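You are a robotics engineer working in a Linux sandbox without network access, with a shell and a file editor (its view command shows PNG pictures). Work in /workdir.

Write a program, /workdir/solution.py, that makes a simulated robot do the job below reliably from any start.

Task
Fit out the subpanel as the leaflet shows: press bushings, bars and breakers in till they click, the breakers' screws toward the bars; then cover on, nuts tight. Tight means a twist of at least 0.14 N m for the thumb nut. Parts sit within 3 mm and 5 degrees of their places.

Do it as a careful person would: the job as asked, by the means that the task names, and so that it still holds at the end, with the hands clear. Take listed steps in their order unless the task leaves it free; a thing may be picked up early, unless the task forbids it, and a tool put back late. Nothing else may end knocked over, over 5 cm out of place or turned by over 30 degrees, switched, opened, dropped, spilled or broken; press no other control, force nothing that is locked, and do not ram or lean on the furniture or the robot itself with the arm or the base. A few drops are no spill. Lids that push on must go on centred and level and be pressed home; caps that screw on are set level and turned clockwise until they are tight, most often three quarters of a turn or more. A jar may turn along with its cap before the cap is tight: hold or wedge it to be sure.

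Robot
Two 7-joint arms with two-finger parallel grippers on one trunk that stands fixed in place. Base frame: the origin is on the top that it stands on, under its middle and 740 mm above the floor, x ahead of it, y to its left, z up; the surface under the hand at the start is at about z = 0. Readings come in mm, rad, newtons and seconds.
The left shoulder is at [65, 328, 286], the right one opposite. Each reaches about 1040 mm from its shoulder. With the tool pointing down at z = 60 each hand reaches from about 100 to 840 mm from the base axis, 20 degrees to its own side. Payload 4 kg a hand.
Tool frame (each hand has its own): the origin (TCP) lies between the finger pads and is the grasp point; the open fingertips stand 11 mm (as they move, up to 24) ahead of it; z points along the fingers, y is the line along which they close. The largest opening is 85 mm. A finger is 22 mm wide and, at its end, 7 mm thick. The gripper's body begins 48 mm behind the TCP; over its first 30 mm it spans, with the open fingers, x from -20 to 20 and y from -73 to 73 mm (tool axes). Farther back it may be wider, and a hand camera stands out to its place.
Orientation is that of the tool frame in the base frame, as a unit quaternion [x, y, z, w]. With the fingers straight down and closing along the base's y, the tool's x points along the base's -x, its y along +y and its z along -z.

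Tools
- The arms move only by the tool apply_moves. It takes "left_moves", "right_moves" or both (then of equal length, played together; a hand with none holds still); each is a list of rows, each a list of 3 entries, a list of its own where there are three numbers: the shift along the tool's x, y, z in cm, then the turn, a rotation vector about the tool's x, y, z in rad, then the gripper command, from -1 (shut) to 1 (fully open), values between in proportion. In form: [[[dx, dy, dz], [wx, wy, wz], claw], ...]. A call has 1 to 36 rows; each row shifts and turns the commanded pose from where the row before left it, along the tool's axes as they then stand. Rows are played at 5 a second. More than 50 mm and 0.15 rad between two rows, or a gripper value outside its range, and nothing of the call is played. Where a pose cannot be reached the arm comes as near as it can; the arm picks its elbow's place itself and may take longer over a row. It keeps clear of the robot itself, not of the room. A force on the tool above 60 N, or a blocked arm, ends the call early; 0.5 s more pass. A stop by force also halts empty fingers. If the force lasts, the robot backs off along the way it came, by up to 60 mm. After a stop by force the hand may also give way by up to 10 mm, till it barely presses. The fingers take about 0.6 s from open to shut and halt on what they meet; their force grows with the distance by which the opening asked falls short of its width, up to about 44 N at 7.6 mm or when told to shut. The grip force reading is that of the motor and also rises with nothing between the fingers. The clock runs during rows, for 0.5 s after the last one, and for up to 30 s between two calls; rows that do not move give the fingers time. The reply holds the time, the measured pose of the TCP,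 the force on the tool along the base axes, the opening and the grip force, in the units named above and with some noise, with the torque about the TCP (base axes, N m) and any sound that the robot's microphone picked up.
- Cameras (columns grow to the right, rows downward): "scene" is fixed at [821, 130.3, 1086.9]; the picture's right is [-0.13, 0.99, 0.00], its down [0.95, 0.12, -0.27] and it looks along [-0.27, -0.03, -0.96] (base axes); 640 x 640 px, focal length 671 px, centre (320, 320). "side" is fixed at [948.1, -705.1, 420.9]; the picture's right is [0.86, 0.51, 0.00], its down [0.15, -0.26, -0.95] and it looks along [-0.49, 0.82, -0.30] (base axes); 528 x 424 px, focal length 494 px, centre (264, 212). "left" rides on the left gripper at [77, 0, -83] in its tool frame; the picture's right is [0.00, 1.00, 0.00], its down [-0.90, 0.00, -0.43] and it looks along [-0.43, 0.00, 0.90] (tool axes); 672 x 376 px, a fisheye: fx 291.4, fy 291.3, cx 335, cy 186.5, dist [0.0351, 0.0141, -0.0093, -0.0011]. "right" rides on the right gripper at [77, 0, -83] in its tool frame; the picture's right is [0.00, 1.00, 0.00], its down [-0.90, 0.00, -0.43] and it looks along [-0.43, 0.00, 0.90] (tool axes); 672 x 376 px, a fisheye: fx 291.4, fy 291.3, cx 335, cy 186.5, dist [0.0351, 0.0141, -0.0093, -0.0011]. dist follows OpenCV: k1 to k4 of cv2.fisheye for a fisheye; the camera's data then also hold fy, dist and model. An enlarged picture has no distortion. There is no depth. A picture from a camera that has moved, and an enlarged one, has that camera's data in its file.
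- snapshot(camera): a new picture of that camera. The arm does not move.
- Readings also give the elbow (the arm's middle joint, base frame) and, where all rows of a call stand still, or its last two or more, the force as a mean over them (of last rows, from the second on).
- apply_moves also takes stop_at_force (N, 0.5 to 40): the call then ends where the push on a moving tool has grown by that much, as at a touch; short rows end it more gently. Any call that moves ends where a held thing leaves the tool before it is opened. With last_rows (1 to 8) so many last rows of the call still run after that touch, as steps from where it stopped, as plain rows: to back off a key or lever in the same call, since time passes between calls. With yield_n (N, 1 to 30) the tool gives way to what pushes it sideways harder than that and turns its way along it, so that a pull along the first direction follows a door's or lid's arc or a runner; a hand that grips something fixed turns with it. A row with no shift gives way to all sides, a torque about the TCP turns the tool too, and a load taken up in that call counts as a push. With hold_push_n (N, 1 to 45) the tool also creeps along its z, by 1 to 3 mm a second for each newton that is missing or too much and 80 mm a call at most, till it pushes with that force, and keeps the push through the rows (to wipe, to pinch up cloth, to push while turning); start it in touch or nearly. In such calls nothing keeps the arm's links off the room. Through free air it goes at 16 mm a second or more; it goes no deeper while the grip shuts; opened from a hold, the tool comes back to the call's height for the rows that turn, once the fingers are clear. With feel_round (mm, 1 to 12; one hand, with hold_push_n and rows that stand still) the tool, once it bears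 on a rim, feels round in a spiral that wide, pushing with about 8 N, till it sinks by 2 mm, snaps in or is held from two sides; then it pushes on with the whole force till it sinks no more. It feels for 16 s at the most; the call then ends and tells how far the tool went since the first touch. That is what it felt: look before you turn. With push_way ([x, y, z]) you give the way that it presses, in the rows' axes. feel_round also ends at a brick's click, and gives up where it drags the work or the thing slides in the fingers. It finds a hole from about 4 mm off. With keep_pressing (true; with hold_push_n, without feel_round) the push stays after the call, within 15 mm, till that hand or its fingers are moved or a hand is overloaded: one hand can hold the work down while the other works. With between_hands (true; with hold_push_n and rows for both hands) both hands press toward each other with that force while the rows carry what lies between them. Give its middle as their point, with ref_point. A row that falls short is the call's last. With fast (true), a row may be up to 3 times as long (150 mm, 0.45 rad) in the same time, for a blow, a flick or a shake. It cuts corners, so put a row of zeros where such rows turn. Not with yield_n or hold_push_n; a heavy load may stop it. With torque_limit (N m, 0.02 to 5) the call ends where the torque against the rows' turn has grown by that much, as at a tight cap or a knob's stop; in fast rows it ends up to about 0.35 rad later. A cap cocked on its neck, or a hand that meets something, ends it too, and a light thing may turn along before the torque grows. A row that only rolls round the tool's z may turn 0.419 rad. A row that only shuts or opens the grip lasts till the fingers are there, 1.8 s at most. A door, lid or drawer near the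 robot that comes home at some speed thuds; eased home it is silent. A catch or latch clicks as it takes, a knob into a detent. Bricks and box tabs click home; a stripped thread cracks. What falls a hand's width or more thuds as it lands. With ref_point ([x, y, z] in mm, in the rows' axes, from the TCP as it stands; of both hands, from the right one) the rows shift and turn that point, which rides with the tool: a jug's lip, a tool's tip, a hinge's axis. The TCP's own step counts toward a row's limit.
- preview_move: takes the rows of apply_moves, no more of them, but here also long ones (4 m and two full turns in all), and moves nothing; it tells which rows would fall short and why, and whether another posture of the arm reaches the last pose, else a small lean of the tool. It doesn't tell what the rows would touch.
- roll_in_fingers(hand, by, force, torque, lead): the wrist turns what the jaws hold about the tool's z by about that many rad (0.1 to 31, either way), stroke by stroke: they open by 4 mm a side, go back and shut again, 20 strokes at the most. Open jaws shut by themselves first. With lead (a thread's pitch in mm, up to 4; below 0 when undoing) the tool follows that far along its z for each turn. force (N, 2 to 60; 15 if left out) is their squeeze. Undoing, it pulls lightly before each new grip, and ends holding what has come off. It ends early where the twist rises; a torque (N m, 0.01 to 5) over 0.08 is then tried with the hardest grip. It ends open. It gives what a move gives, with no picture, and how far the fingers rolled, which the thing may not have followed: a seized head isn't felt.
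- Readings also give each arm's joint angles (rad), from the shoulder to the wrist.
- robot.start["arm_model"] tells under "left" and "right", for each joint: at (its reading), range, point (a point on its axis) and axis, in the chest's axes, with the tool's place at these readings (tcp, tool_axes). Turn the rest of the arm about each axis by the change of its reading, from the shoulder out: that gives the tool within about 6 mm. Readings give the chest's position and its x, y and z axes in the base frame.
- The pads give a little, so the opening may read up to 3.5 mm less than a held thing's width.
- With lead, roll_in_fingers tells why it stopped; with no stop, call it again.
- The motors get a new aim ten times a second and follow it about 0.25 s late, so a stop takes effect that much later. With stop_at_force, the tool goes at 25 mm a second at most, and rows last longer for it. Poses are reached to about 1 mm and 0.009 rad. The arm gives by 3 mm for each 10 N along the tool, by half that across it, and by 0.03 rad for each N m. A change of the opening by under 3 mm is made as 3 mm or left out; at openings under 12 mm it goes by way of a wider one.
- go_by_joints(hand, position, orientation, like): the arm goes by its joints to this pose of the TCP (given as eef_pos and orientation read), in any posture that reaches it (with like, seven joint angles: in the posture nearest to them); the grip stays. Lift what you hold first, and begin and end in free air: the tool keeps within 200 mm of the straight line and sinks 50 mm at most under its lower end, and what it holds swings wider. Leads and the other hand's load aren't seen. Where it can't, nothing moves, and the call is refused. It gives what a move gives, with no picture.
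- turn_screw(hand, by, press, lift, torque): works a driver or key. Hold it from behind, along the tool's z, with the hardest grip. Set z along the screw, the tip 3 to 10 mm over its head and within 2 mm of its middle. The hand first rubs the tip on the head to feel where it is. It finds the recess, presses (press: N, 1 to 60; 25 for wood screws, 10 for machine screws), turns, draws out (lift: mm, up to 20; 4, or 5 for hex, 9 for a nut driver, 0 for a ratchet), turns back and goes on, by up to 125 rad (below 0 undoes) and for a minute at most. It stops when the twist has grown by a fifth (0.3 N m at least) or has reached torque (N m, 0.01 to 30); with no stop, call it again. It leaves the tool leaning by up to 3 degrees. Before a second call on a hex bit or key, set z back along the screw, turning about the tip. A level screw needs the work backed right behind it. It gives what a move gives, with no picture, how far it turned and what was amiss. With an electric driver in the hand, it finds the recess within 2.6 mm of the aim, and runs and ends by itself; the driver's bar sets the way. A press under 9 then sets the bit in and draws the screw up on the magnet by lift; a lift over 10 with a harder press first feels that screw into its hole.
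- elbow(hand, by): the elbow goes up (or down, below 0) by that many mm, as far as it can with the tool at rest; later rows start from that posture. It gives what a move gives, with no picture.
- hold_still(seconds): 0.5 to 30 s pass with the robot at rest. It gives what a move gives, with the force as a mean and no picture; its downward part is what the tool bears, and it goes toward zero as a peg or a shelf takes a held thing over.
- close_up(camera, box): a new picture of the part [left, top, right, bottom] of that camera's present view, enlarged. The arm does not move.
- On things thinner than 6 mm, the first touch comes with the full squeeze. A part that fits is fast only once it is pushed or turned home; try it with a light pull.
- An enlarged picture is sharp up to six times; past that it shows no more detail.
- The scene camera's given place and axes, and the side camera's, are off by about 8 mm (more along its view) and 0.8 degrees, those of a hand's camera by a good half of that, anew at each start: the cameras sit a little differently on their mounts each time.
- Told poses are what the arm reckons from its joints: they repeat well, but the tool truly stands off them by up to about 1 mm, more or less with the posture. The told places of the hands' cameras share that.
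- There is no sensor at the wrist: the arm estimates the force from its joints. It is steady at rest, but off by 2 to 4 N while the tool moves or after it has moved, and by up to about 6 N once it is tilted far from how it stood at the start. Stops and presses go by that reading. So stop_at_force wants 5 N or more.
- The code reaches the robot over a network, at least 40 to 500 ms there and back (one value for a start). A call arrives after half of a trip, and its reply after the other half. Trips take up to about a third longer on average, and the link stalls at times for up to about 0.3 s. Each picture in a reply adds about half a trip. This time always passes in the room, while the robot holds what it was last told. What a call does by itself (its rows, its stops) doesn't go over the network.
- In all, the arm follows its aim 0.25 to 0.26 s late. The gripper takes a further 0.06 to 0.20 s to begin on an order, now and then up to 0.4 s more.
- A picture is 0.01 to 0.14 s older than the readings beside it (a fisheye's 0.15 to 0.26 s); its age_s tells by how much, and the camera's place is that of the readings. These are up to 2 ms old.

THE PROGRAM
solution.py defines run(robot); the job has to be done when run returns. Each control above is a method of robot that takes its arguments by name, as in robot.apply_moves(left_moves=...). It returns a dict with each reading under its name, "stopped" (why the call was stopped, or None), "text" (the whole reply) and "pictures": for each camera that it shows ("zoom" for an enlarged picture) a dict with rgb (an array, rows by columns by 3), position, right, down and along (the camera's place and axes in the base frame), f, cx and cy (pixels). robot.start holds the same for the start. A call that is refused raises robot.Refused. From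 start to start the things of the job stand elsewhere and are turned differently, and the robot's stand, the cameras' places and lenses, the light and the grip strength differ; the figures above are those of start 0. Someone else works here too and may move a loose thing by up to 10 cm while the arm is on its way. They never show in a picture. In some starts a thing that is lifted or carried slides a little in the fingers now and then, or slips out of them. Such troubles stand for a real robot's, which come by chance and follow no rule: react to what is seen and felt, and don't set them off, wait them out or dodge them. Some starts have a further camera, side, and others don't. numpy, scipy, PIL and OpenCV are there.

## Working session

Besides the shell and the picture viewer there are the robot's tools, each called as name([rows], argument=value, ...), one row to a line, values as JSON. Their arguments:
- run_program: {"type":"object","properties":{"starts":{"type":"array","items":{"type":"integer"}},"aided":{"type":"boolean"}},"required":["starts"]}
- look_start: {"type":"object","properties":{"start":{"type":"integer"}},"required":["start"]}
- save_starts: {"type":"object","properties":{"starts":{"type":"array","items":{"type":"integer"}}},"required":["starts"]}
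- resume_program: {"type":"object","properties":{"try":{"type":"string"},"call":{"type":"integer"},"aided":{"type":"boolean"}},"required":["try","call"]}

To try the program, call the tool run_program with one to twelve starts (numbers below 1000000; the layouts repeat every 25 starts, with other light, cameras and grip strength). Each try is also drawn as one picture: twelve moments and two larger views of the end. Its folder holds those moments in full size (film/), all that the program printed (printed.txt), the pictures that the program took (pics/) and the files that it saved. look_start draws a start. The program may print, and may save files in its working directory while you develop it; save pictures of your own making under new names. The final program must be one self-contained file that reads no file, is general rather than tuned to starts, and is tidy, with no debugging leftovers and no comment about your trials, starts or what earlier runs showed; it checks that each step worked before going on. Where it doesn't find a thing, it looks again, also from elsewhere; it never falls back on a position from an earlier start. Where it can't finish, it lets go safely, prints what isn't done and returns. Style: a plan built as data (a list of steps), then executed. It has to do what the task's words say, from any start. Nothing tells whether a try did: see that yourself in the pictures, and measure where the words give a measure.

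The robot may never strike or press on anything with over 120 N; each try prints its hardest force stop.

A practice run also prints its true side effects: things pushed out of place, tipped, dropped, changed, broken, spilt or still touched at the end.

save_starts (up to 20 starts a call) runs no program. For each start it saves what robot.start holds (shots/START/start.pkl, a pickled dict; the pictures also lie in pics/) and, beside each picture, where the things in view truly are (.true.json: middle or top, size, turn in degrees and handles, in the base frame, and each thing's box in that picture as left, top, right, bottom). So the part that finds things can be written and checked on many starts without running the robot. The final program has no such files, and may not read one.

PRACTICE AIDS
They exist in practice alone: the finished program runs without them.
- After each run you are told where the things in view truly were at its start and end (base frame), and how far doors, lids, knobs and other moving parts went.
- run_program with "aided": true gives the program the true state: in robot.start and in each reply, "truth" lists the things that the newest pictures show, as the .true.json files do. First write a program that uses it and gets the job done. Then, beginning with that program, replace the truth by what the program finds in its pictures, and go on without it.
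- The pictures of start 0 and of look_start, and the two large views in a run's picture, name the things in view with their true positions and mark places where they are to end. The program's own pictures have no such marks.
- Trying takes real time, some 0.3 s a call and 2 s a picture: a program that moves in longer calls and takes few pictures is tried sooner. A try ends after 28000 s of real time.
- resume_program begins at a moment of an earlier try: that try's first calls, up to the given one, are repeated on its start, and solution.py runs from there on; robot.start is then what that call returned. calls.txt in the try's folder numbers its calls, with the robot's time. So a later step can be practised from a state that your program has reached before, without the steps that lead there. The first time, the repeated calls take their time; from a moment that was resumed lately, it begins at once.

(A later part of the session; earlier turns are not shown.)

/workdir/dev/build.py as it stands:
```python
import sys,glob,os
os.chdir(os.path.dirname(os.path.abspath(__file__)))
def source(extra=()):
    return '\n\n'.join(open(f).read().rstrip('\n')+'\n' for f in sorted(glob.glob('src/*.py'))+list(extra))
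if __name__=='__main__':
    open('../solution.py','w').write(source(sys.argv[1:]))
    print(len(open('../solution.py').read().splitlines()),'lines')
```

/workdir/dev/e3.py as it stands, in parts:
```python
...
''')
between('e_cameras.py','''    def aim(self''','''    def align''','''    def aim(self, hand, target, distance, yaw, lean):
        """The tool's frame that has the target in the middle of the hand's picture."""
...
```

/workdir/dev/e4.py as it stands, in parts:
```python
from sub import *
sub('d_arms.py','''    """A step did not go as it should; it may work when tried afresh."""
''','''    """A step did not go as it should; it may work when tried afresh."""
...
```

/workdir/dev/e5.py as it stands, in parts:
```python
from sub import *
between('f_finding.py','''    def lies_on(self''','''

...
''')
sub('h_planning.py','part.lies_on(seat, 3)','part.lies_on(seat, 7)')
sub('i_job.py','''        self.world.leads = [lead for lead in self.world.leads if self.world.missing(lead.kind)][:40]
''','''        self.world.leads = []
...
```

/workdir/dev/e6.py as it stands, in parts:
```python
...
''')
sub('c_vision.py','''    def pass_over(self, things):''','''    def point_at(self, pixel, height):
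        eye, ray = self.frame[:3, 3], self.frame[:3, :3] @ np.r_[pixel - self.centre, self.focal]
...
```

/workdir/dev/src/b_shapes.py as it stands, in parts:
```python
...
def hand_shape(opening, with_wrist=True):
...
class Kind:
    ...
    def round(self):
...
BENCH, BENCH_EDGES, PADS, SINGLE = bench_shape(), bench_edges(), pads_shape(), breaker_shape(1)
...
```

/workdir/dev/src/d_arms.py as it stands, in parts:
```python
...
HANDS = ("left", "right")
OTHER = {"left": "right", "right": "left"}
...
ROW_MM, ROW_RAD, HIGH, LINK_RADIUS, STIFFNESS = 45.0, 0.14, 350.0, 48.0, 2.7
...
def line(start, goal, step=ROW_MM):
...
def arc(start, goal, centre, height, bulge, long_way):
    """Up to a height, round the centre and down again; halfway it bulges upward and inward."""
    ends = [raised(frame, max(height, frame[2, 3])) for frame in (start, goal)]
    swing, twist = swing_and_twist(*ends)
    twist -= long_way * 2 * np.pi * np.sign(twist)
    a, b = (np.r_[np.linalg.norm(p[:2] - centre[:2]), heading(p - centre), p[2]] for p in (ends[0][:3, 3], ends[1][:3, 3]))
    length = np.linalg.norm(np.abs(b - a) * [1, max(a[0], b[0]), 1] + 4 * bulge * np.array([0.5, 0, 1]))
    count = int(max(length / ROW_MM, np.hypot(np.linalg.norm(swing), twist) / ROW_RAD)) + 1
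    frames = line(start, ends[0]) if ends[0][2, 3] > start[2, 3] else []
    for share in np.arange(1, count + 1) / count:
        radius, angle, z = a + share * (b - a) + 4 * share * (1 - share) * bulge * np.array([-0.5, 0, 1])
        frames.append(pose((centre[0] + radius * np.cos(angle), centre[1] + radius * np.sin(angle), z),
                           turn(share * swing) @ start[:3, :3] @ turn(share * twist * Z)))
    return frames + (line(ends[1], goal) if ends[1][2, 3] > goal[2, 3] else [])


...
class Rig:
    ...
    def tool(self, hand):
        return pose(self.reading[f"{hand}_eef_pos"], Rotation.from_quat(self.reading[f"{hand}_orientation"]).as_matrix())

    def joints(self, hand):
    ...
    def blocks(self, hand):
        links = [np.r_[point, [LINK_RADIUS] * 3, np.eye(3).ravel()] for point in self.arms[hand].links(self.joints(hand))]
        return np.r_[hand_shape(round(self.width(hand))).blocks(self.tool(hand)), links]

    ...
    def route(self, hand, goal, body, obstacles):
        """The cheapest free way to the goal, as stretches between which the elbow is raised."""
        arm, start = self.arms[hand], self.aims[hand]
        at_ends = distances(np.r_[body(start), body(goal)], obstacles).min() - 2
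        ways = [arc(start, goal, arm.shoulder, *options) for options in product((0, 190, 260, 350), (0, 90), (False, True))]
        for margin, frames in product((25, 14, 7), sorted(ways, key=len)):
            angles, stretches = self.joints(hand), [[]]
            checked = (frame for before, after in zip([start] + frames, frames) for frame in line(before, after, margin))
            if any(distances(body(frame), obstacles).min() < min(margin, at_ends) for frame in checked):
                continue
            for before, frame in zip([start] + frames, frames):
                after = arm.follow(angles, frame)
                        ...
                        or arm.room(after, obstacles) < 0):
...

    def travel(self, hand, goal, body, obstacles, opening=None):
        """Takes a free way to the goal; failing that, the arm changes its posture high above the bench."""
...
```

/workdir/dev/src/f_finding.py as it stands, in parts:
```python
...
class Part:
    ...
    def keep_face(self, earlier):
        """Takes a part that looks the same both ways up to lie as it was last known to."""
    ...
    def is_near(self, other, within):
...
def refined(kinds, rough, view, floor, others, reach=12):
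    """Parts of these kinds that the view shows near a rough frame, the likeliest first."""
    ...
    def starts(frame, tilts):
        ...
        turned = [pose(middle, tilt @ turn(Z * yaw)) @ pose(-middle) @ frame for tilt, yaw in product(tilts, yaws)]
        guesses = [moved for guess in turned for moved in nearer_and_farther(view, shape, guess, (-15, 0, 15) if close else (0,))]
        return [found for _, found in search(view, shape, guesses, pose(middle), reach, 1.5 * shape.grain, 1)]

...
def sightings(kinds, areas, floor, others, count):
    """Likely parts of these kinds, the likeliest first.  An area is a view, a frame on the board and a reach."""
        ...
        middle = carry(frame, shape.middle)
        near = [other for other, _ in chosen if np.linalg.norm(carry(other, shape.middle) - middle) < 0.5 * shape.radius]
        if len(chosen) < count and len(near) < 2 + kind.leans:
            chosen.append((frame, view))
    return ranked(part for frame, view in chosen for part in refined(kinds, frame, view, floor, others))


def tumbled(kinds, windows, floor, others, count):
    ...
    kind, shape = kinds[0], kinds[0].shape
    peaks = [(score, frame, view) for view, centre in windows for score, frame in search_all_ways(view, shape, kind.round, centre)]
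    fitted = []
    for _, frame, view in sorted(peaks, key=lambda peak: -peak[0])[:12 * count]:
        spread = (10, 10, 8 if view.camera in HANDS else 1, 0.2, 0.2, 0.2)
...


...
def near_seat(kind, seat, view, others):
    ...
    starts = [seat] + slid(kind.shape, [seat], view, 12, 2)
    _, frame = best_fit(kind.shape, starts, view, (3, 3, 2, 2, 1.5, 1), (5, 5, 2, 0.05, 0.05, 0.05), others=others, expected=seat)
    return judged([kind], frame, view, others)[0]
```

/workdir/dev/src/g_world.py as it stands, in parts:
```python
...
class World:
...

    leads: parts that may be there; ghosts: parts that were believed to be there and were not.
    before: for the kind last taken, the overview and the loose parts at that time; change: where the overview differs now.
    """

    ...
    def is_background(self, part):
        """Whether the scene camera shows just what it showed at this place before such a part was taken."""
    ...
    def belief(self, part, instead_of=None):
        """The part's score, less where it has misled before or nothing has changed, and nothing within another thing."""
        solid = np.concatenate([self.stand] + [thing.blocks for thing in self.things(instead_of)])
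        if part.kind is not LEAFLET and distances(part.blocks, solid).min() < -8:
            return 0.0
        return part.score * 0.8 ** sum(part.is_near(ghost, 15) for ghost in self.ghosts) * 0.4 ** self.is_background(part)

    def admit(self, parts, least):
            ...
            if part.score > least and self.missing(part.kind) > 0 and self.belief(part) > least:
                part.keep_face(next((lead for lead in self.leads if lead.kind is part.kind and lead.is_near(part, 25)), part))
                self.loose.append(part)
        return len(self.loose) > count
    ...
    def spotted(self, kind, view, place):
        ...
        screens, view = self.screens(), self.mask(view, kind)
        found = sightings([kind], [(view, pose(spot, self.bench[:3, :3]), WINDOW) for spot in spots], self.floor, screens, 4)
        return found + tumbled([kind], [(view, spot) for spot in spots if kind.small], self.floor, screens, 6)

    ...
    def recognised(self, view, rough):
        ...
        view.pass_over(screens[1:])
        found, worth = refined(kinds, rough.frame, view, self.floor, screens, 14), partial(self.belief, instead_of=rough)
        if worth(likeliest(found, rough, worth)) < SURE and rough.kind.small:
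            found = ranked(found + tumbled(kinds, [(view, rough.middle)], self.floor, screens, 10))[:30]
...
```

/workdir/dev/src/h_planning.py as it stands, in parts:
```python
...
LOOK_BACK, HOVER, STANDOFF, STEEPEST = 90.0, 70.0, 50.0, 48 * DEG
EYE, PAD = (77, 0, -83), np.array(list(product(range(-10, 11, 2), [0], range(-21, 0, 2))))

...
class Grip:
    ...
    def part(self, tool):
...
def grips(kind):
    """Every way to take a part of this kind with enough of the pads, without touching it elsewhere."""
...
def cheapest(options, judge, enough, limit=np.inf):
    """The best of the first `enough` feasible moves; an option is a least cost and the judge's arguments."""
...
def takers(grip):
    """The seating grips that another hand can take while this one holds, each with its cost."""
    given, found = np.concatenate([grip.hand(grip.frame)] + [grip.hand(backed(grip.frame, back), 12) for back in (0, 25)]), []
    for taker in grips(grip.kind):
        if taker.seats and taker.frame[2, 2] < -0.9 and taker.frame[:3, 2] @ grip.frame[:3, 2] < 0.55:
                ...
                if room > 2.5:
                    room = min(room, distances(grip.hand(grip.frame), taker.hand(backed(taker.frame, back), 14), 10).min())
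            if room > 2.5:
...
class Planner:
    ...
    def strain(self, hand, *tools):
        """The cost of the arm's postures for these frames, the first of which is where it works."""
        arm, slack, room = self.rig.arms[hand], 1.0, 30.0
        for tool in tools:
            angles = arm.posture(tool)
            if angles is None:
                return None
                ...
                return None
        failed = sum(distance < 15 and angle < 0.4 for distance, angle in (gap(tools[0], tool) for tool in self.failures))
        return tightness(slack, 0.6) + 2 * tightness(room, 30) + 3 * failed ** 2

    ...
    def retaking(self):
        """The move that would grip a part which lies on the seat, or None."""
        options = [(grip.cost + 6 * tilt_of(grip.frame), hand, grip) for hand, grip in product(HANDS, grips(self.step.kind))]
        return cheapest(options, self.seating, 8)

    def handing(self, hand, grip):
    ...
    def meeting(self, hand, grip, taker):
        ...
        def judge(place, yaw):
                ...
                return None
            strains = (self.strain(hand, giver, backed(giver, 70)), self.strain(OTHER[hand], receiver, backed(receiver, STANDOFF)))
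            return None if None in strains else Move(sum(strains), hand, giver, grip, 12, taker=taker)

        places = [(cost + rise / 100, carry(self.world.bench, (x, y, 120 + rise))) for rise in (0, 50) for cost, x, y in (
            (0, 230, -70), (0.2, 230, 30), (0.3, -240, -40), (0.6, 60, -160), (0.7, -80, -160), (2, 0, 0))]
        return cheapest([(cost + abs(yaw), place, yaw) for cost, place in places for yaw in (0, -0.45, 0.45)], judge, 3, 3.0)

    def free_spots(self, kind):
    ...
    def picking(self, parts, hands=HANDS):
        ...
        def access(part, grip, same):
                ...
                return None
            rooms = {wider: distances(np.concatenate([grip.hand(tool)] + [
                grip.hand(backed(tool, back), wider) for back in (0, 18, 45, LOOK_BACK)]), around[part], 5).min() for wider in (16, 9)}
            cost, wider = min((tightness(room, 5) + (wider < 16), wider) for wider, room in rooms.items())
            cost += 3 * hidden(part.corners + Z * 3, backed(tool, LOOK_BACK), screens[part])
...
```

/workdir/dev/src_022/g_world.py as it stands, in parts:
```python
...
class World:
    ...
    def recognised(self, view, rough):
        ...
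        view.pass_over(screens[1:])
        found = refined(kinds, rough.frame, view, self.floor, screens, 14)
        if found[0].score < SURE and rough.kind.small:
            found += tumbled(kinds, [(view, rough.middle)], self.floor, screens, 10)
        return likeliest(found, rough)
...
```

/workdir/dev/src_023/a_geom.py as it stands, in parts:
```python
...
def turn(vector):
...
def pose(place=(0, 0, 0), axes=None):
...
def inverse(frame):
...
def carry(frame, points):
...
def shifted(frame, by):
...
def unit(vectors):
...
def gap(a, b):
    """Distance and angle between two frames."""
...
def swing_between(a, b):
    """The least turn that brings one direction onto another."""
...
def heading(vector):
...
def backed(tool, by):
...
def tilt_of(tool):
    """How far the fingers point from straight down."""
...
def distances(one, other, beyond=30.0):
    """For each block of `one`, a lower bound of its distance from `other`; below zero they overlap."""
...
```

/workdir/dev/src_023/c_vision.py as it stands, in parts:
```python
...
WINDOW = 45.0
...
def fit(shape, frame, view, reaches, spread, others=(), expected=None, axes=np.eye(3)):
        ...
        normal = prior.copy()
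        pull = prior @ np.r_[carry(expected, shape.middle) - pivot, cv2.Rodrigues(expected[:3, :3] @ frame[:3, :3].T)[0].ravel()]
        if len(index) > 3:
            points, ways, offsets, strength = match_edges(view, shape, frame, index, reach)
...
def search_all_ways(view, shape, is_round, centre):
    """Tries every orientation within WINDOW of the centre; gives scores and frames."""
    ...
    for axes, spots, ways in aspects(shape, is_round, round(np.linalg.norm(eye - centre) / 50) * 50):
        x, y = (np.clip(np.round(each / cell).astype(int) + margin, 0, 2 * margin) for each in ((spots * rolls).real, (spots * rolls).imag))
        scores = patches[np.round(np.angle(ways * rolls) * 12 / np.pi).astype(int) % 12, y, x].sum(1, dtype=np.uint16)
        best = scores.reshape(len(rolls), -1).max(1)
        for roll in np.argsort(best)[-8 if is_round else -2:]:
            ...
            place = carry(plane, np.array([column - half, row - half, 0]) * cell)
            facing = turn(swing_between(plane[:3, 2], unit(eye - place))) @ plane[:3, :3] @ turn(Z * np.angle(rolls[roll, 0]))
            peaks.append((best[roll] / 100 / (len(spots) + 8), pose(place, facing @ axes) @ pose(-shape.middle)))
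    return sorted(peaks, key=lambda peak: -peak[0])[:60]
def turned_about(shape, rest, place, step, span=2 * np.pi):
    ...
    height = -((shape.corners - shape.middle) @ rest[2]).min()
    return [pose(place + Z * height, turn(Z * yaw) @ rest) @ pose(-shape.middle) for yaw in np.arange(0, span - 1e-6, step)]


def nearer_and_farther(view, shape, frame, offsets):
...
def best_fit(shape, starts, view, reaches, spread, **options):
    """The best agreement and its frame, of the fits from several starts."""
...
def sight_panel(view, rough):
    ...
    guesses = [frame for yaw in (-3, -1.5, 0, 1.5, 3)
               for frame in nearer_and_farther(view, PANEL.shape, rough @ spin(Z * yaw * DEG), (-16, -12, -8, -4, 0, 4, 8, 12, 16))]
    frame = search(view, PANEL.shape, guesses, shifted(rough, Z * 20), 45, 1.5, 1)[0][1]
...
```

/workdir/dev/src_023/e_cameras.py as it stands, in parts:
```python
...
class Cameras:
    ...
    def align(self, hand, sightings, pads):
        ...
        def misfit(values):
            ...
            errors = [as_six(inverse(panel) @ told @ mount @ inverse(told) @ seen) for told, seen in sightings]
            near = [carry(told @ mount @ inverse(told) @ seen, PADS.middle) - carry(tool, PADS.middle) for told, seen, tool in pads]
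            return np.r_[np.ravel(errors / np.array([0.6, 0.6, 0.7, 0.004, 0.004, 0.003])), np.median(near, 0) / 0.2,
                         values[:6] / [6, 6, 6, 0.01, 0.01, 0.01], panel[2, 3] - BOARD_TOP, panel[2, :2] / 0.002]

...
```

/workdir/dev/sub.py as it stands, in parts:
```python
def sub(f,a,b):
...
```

```bash
cd /workdir/dev; cp -r src src_023b; cat > w1.py <<'EOF'
from sub import *
sub('c_vision.py','''        pull = prior @ np.r_[carry(expected, shape.middle) - pivot, cv2.Rodrigues(expected[:3, :3] @ frame[:3, :3].T)[0].ravel()]
''','''        swing = cv2.Rodrigues(expected[:3, :3] @ frame[:3, :3].T)[0].ravel()
        pull = prior @ np.r_[carry(expected, shape.middle) - pivot, swing]
''')
sub('c_vision.py','''        x, y = (np.clip(np.round(each / cell).astype(int) + margin, 0, 2 * margin) for each in ((spots * rolls).real, (spots * rolls).imag))
''','''        x, y = (np.clip(np.round(each / cell).astype(int) + margin, 0, 2 * margin)
                for each in ((spots * rolls).real, (spots * rolls).imag))
''')
sub('c_vision.py','''            facing = turn(swing_between(plane[:3, 2], unit(eye - place))) @ plane[:3, :3] @ turn(Z * np.angle(rolls[roll, 0]))
''','''            rolled = plane[:3, :3] @ turn(Z * np.angle(rolls[roll, 0]))
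            facing = turn(swing_between(plane[:3, 2], unit(eye - place))) @ rolled
''')
sub('c_vision.py','''    return [pose(place + Z * height, turn(Z * yaw) @ rest) @ pose(-shape.middle) for yaw in np.arange(0, span - 1e-6, step)]
''','''    return [pose(place + Z * height, turn(Z * yaw) @ rest) @ pose(-shape.middle)
            for yaw in np.arange(0, span - 1e-6, step)]
''')
sub('c_vision.py','''(-16, -12, -8, -4, 0, 4, 8, 12, 16))]''','''range(-16, 17, 4))]''')
sub('d_arms.py','''    a, b = (np.r_[np.linalg.norm(p[:2] - centre[:2]), heading(p - centre), p[2]] for p in (ends[0][:3, 3], ends[1][:3, 3]))
''','''    a, b = (np.r_[np.linalg.norm(end[:2, 3] - centre[:2]), heading(end[:3, 3] - centre), end[2, 3]] for end in ends)
''')
sub('d_arms.py','''        return pose(self.reading[f"{hand}_eef_pos"], Rotation.from_quat(self.reading[f"{hand}_orientation"]).as_matrix())
''','''        axes = Rotation.from_quat(self.reading[f"{hand}_orientation"]).as_matrix()
        return pose(self.reading[f"{hand}_eef_pos"], axes)
''')
sub('d_arms.py','''        links = [np.r_[point, [LINK_RADIUS] * 3, np.eye(3).ravel()] for point in self.arms[hand].links(self.joints(hand))]
''','''        points = self.arms[hand].links(self.joints(hand))
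        links = [np.r_[point, [LINK_RADIUS] * 3, np.eye(3).ravel()] for point in points]
''')
sub('d_arms.py','''        ways = [arc(start, goal, arm.shoulder, *options) for options in product((0, 190, 260, 350), (0, 90), (False, True))]
''','''        ways = [arc(start, goal, arm.shoulder, *options)
                for options in product((0, 190, 260, 350), (0, 90), (False, True))]
''')
sub('d_arms.py','''            checked = (frame for before, after in zip([start] + frames, frames) for frame in line(before, after, margin))
''','''            checked = (frame for ends in zip([start] + frames, frames) for frame in line(*ends, margin))
''')
sub('e_cameras.py','''            near = [carry(told @ mount @ inverse(told) @ seen, PADS.middle) - carry(tool, PADS.middle) for told, seen, tool in pads]
''','''            near = [carry(told @ mount @ inverse(told) @ seen, PADS.middle) - carry(tool, PADS.middle)
                    for told, seen, tool in pads]
''')
sub('f_finding.py','''        guesses = [moved for guess in turned for moved in nearer_and_farther(view, shape, guess, (-15, 0, 15) if close else (0,))]
''','''        offsets = (-15, 0, 15) if close else (0,)
        guesses = [moved for guess in turned for moved in nearer_and_farther(view, shape, guess, offsets)]
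''')
sub('f_finding.py','''        near = [other for other, _ in chosen if np.linalg.norm(carry(other, shape.middle) - middle) < 0.5 * shape.radius]
        if len(chosen) < count and len(near) < 2 + kind.leans:
''','''        near = sum(np.linalg.norm(carry(other, shape.middle) - middle) < 0.5 * shape.radius for other, _ in chosen)
        if len(chosen) < count and near < 2 + kind.leans:
''')
sub('f_finding.py','''    peaks = [(score, frame, view) for view, centre in windows for score, frame in search_all_ways(view, shape, kind.round, centre)]
''','''    peaks = [(score, frame, view) for view, centre in windows
             for score, frame in search_all_ways(view, shape, kind.round, centre)]
''')
sub('f_finding.py','''    _, frame = best_fit(kind.shape, starts, view, (3, 3, 2, 2, 1.5, 1), (5, 5, 2, 0.05, 0.05, 0.05), others=others, expected=seat)
''','''    _, frame = best_fit(kind.shape, starts, view, (3, 3, 2, 2, 1.5, 1), (5, 5, 2, 0.05, 0.05, 0.05),
                        others=others, expected=seat)
''')
sub('g_world.py','''    before: for the kind last taken, the overview and the loose parts at that time; change: where the overview differs now.
''','''    before: for the kind last taken, the overview and the loose parts at that time.
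    change: where the overview differs from that one.
''')
sub('g_world.py','''        """The part's score, less where it has misled before or nothing has changed, and nothing within another thing."""
''','''        """The part's score: less where it has misled before or nothing has changed, none within another thing."""
''')
sub('g_world.py','''        return part.score * 0.8 ** sum(part.is_near(ghost, 15) for ghost in self.ghosts) * 0.4 ** self.is_background(part)
''','''        misled = sum(part.is_near(ghost, 15) for ghost in self.ghosts)
        return part.score * 0.8 ** misled * 0.4 ** self.is_background(part)
''')
sub('g_world.py','''                part.keep_face(next((lead for lead in self.leads if lead.kind is part.kind and lead.is_near(part, 25)), part))
''','''                earlier = (lead for lead in self.leads if lead.kind is part.kind and lead.is_near(part, 25))
                part.keep_face(next(earlier, part))
''')
sub('g_world.py','''        found = sightings([kind], [(view, pose(spot, self.bench[:3, :3]), WINDOW) for spot in spots], self.floor, screens, 4)
''','''        areas = [(view, pose(spot, self.bench[:3, :3]), WINDOW) for spot in spots]
        found = sightings([kind], areas, self.floor, screens, 4)
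''')
sub('g_world.py','''        found, worth = refined(kinds, rough.frame, view, self.floor, screens, 14), partial(self.belief, instead_of=rough)
''','''        found = refined(kinds, rough.frame, view, self.floor, screens, 14)
        worth = partial(self.belief, instead_of=rough)
''')
sub('h_planning.py','''    given, found = np.concatenate([grip.hand(grip.frame)] + [grip.hand(backed(grip.frame, back), 12) for back in (0, 25)]), []
''','''    holding, found = grip.hand(grip.frame), []
    given = np.concatenate([holding] + [grip.hand(backed(grip.frame, back), 12) for back in (0, 25)])
''')
sub('h_planning.py','''distances(grip.hand(grip.frame), taker.hand(backed(taker.frame, back), 14), 10).min())''','''distances(holding, taker.hand(backed(taker.frame, back), 14), 10).min())''')
sub('h_planning.py','''        failed = sum(distance < 15 and angle < 0.4 for distance, angle in (gap(tools[0], tool) for tool in self.failures))
''','''        gaps = [gap(tools[0], tool) for tool in self.failures]
        failed = sum(distance < 15 and angle < 0.4 for distance, angle in gaps)
''')
sub('h_planning.py','''        options = [(grip.cost + 6 * tilt_of(grip.frame), hand, grip) for hand, grip in product(HANDS, grips(self.step.kind))]
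''','''        options = [(grip.cost + 6 * tilt_of(grip.frame), hand, grip)
                   for hand, grip in product(HANDS, grips(self.step.kind))]
''')
sub('h_planning.py','''            strains = (self.strain(hand, giver, backed(giver, 70)), self.strain(OTHER[hand], receiver, backed(receiver, STANDOFF)))
''','''            strains = (self.strain(hand, giver, backed(giver, 70)),
                       self.strain(OTHER[hand], receiver, backed(receiver, STANDOFF)))
''')
sub('h_planning.py','''        places = [(cost + rise / 100, carry(self.world.bench, (x, y, 120 + rise))) for rise in (0, 50) for cost, x, y in (
            (0, 230, -70), (0.2, 230, 30), (0.3, -240, -40), (0.6, 60, -160), (0.7, -80, -160), (2, 0, 0))]
        return cheapest([(cost + abs(yaw), place, yaw) for cost, place in places for yaw in (0, -0.45, 0.45)], judge, 3, 3.0)
''','''        options = [(cost + rise / 100 + abs(yaw), carry(self.world.bench, (x, y, 120 + rise)), yaw)
                   for rise, (cost, x, y), yaw in product((0, 50), MEETING_PLACES, (0, -0.45, 0.45))]
        return cheapest(options, judge, 3, 3.0)
''')
sub('h_planning.py','''EYE, PAD =''','''MEETING_PLACES = ((0, 230, -70), (0.2, 230, 30), (0.3, -240, -40), (0.6, 60, -160), (0.7, -80, -160), (2, 0, 0))
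EYE, PAD =''')
sub('h_planning.py','''            rooms = {wider: distances(np.concatenate([grip.hand(tool)] + [
                grip.hand(backed(tool, back), wider) for back in (0, 18, 45, LOOK_BACK)]), around[part], 5).min() for wider in (16, 9)}
''','''            rooms = {}
            for wider in (16, 9):
                stations = [grip.hand(backed(tool, back), wider) for back in (0, 18, 45, LOOK_BACK)]
                rooms[wider] = distances(np.concatenate([grip.hand(tool), *stations]), around[part], 5).min()
''')
sub('i_job.py','''        for tool in tools:
            self.rig.travel(hand, tool, hand_shape(85).blocks, np.r_[self.world.stand, BENCH.blocks(shifted(rough, Z * 100))])
''','''        obstacles = np.r_[self.world.stand, BENCH.blocks(shifted(rough, Z * 100))]
        for tool in tools:
            self.rig.travel(hand, tool, hand_shape(85).blocks, obstacles)
''')
EOF
python w1.py; cd src; awk 'length>120{print FILENAME":"FNR": "$0}' *.py; grep -n "def nearer_and_farther" -A6 c_vision.py; cd ..; time bash rf.sh "0" "6" | tail -50
```

```text
240:def nearer_and_farther(view, shape, frame, offsets):
241-    sight = unit(carry(frame, shape.middle) - view.frame[:3, 3])
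242-    return [shifted(frame, sight * offset) for offset in offsets]
243-
244-
245-def best_fit(shape, starts, view, reaches, spread, **options):
246-    """The best agreement and its frame, of the fits from several starts."""
neutral[L w12 t0] 28s/1.3; ground [L w56 t3 R w12 t45] 69s/14.0; 20 A br[L w72 t0 R w44 t45] 55s/7.4; 20 A br[L w72 t19 R w44 t60] 47s/3.7; cover[R w12 t0] 28s/0.5; 
== start 0 robot 536 s 267 calls {'joints': 1, 'elbow': 5}
neutral[L w12 t0] 29s/1.2; ground [L w56 t16 R w12 t60] 62s/7.5; 15 A br[L w72 t4 R w44 t45] 58s/3.5; 20 A br[L w72 t0 R w44 t45] 50s/3.2; 15 A br[R w72 t8 L w44 t37] 67s/2.7; cover[R w12 t0] 28s/0.5; 
== start 6 robot 577 s 282 calls {'elbow': 8}
real	0m47.979s
user	1m25.760s
sys	0m0.260s
```

```bash
cd /workdir/dev; cat x_dev.py; python build.py x_dev.py; cp -r src src_024
```

```text
# ---- dev hooks
import sys, time, pickle, traceback, builtins
np.set_printoptions(precision=1,suppress=True,linewidth=200)
LOG=open('log.txt','w',buffering=1); REC=open('rec.pkl','wb'); JOB=[None]; N=[0]; T0=time.time()
def log(*a): builtins.print(*a,file=LOG)
def now(): return JOB[0].rig.reading['time_s'] if JOB[0] else 0
def print(*a): log('PRINT',*a); builtins.print('%.0f #%d'%(now(),N[0]),str(' '.join(map(str,a)))[:130])
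def slim(x): return {k:({c:{a:b for a,b in p.items() if a!='rgb'} for c,p in v.items()} if k=='pictures' else v) for k,v in x.items()}
class Proxy:
    def __init__(s,r): s.r=r; s.start=r.start; s.Refused=r.Refused; pickle.dump(('start',0,r.start),REC)
    def __getattr__(s,name):
        def f(**k):
            N[0]+=1
            try: x=getattr(s.r,name)(**k)
            except s.Refused as e: log('  #%d REFUSED'%N[0],name,e); raise
            pickle.dump(('reply',N[0],name,slim(x),k),REC); REC.flush()
            h='left' if 'left_moves' in k else 'right' if 'right_moves' in k else k.get('hand')
            if h:
                ex=[l for l in x['text'].splitlines() if not l.startswith(('left','right','chest','time_s','truth','stops so'))]
                o={a:b for a,b in k.items() if a in('stop_at_force','hold_push_n','feel_round','by','torque_limit')}
                log('  #%d %.0f %s %s n%d'%(N[0],x['time_s'],h[0],name[:5],len(k.get(h+'_moves',[]))),o or '',np.array(x[h+'_eef_pos']),'F',np.array(x[h+'_contact_force']),'w',x[h+'_grip_width'],' | '.join(ex).replace('the force on the tool changed by as much as asked','touch')[:200])
            return x
        return f
def state():
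    j=JOB[0]; W=j.world
    return dict(loose=[(p.kind.name,p.frame,p.score) for p in W.loose],ghosts=[g.middle for g in W.ghosts],before=[(k.name,getattr(v,'n',0),[p.frame for p in ps]) for k,(v,ps) in W.before.items()],overview=getattr(W.overview,'n',0),leads=[(p.kind.name,p.frame,p.score) for p in W.leads],lifted=[k.name for k in W.lifted],unfound={k.name:n for k,n in j.unfound.items()},clicks=j.rig.clicks,seats=[(k.name,s) for k,s in W.seats],panel=W.panel,bench=W.bench,mounts=dict(j.cameras.mounts),
      held={h:(g.kind.name,g.frame,g.width,g.seats) for h,g in j.held.items()},step=j.step and j.step.name,failures=list(j.failures),asked=dict(j.rig.asked),reading=slim(j.rig.reading))
def show(p):
    f=inverse(JOB[0].world.bench)@p.frame
    return '%s %s up%s yaw%.0f s%.2f'%(p.kind.name[:6],p.middle.round(),(10*f[2,:3]).round().astype(int),heading(f[:3,0])/DEG,p.score)
def enc(a):
    return ('part',JOB[0].world.loose.index(a)) if isinstance(a,Part) and a in JOB[0].world.loose else ('lead',a.kind.name,a.frame,a.score) if isinstance(a,Part) else ('kind',a.name) if isinstance(a,Kind) else a if isinstance(a,(str,tuple,float,int)) else None
def hook(cls,name,after=None):
    f=getattr(cls,name)
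    def g(self,*a,**k):
        n=N[0]; s=state(); pickle.dump(('state',n,name,[enc(x) for x in a],s),REC); t=time.process_time()
        try: r=f(self,*a,**k)
        except Trouble as e: log('@%d'%n,name,'TROUBLE',e); raise
        if after: log('@%d'%n,name,'cpu%.0f'%(time.process_time()-t),after(s,r,*a))
        return r
    setattr(cls,name,g)
def diff(a,b): v=as_six(inverse(a)@b); return '%s %s'%(v[:3],v[3:]/DEG)
def a_survey(s,r):
    W=JOB[0].world; old=[f for _,f,_ in s['loose']]; new=[p for p in W.loose if not any(gap(p.frame,f)[0]<1e-6 for f in old)]
    gone=[show(Part(KINDS[n],f,c)) for n,f,c in s['loose'] if not any(gap(p.frame,f)[0]<1e-6 for p in W.loose)]
    return 'missing %s'%[k.name for k in KINDS.values() if W.missing(k)>0]+''.join('\n      new '+show(p) for p in new)+''.join('\n      gone '+p for p in gone)
hook(World,'survey',a_survey)
hook(World,'inspect',lambda s,r,h,p:show(p)+' moved '+diff(s['loose'][JOB[0].world.loose.index(p)][1],p.frame))
hook(World,'measure_panel',lambda s,r,*a:diff(JOB[0].world.bench,JOB[0].world.panel))
hook(World,'measure_row',lambda s,r,*a:diff(JOB[0].world.bench,JOB[0].world.panel))
hook(World,'measure_stud',lambda s,r,*a:diff(JOB[0].world.bench,JOB[0].world.panel))
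hook(Job,'examine',lambda s,r,h,k:'s%.2f %s %s'%(r.score,JOB[0].held[k].kind.name,diff(inverse(s['held'][k][1]),inverse(JOB[0].held[k].frame))))
hook(Job,'in_place',lambda s,r,h,p,*a:'%s %s'%(r,diff(JOB[0].world.panel@JOB[0].step.seat,p.frame)))
hook(Job,'lower',lambda s,r,h,t,b:'%.1f'%JOB[0].height_over(h,t))
hook(World,'discover',lambda s,r,h,p:'lead '+show(p)+' -> '+'; '.join(show(q)+'*'*(q in JOB[0].world.loose) for q in r))
hook(World,'hints',lambda s,r,k:'; '.join(map(show,r)))
hook(Job,'hunt',lambda s,r,K:' '.join('%s:%d'%(k.name,JOB[0].world.missing(k)) for k in K))
hook(Job,'retake',lambda s,r:r and 'RETAKEN')
hook(Planner,'next_pick',lambda s,m:m and '%s w%d tilt%.0f cost%.1f %s'%(m.hand,m.grip.width,tilt_of(m.tool)/DEG,m.cost,show(m.part)))
hook(Job,'let_go',lambda s,r,*a:'off '+diff(JOB[0].world.panel@JOB[0].step.seat,pose(r.frame[:3,3],JOB[0].world.panel[:3,:3]))[:-16])
_ov=Cameras.overview
def overview(self): v=_ov(self); v.n=N[0]; return v
Cameras.overview=overview
hook(World,'changes',lambda s,r,k:'; '.join(map(show,r)))
_al=Cameras.align
def align(self,h,a,b): r=_al(self,h,a,b); log('align',h,len(b),as_six(self.mounts[h])*[1,1,1,1e3,1e3,1e3],r[:3,3]); return r
Cameras.align=align
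for _n in('hand_over','set_down','recover','bring_home'): hook(Job,_n)
_init=Job.__init__
def init(self,r): _init(self,r); JOB[0]=self
Job.__init__=init
_fit=Job.fit_part
def fit_part(self,st): log('=== %s at %.0f s, #%d, real %.0f'%(st.name,now(),N[0],time.time()-T0)); pickle.dump(('state',N[0],'step',[st.name],state()),REC); _fit(self,st)
Job.fit_part=fit_part
_run=run
def run(robot):
    try: _run(Proxy(robot))
    except Exception: log(traceback.format_exc()); builtins.print(traceback.format_exc()[-500:])
    REC.flush()
2570 lines
```

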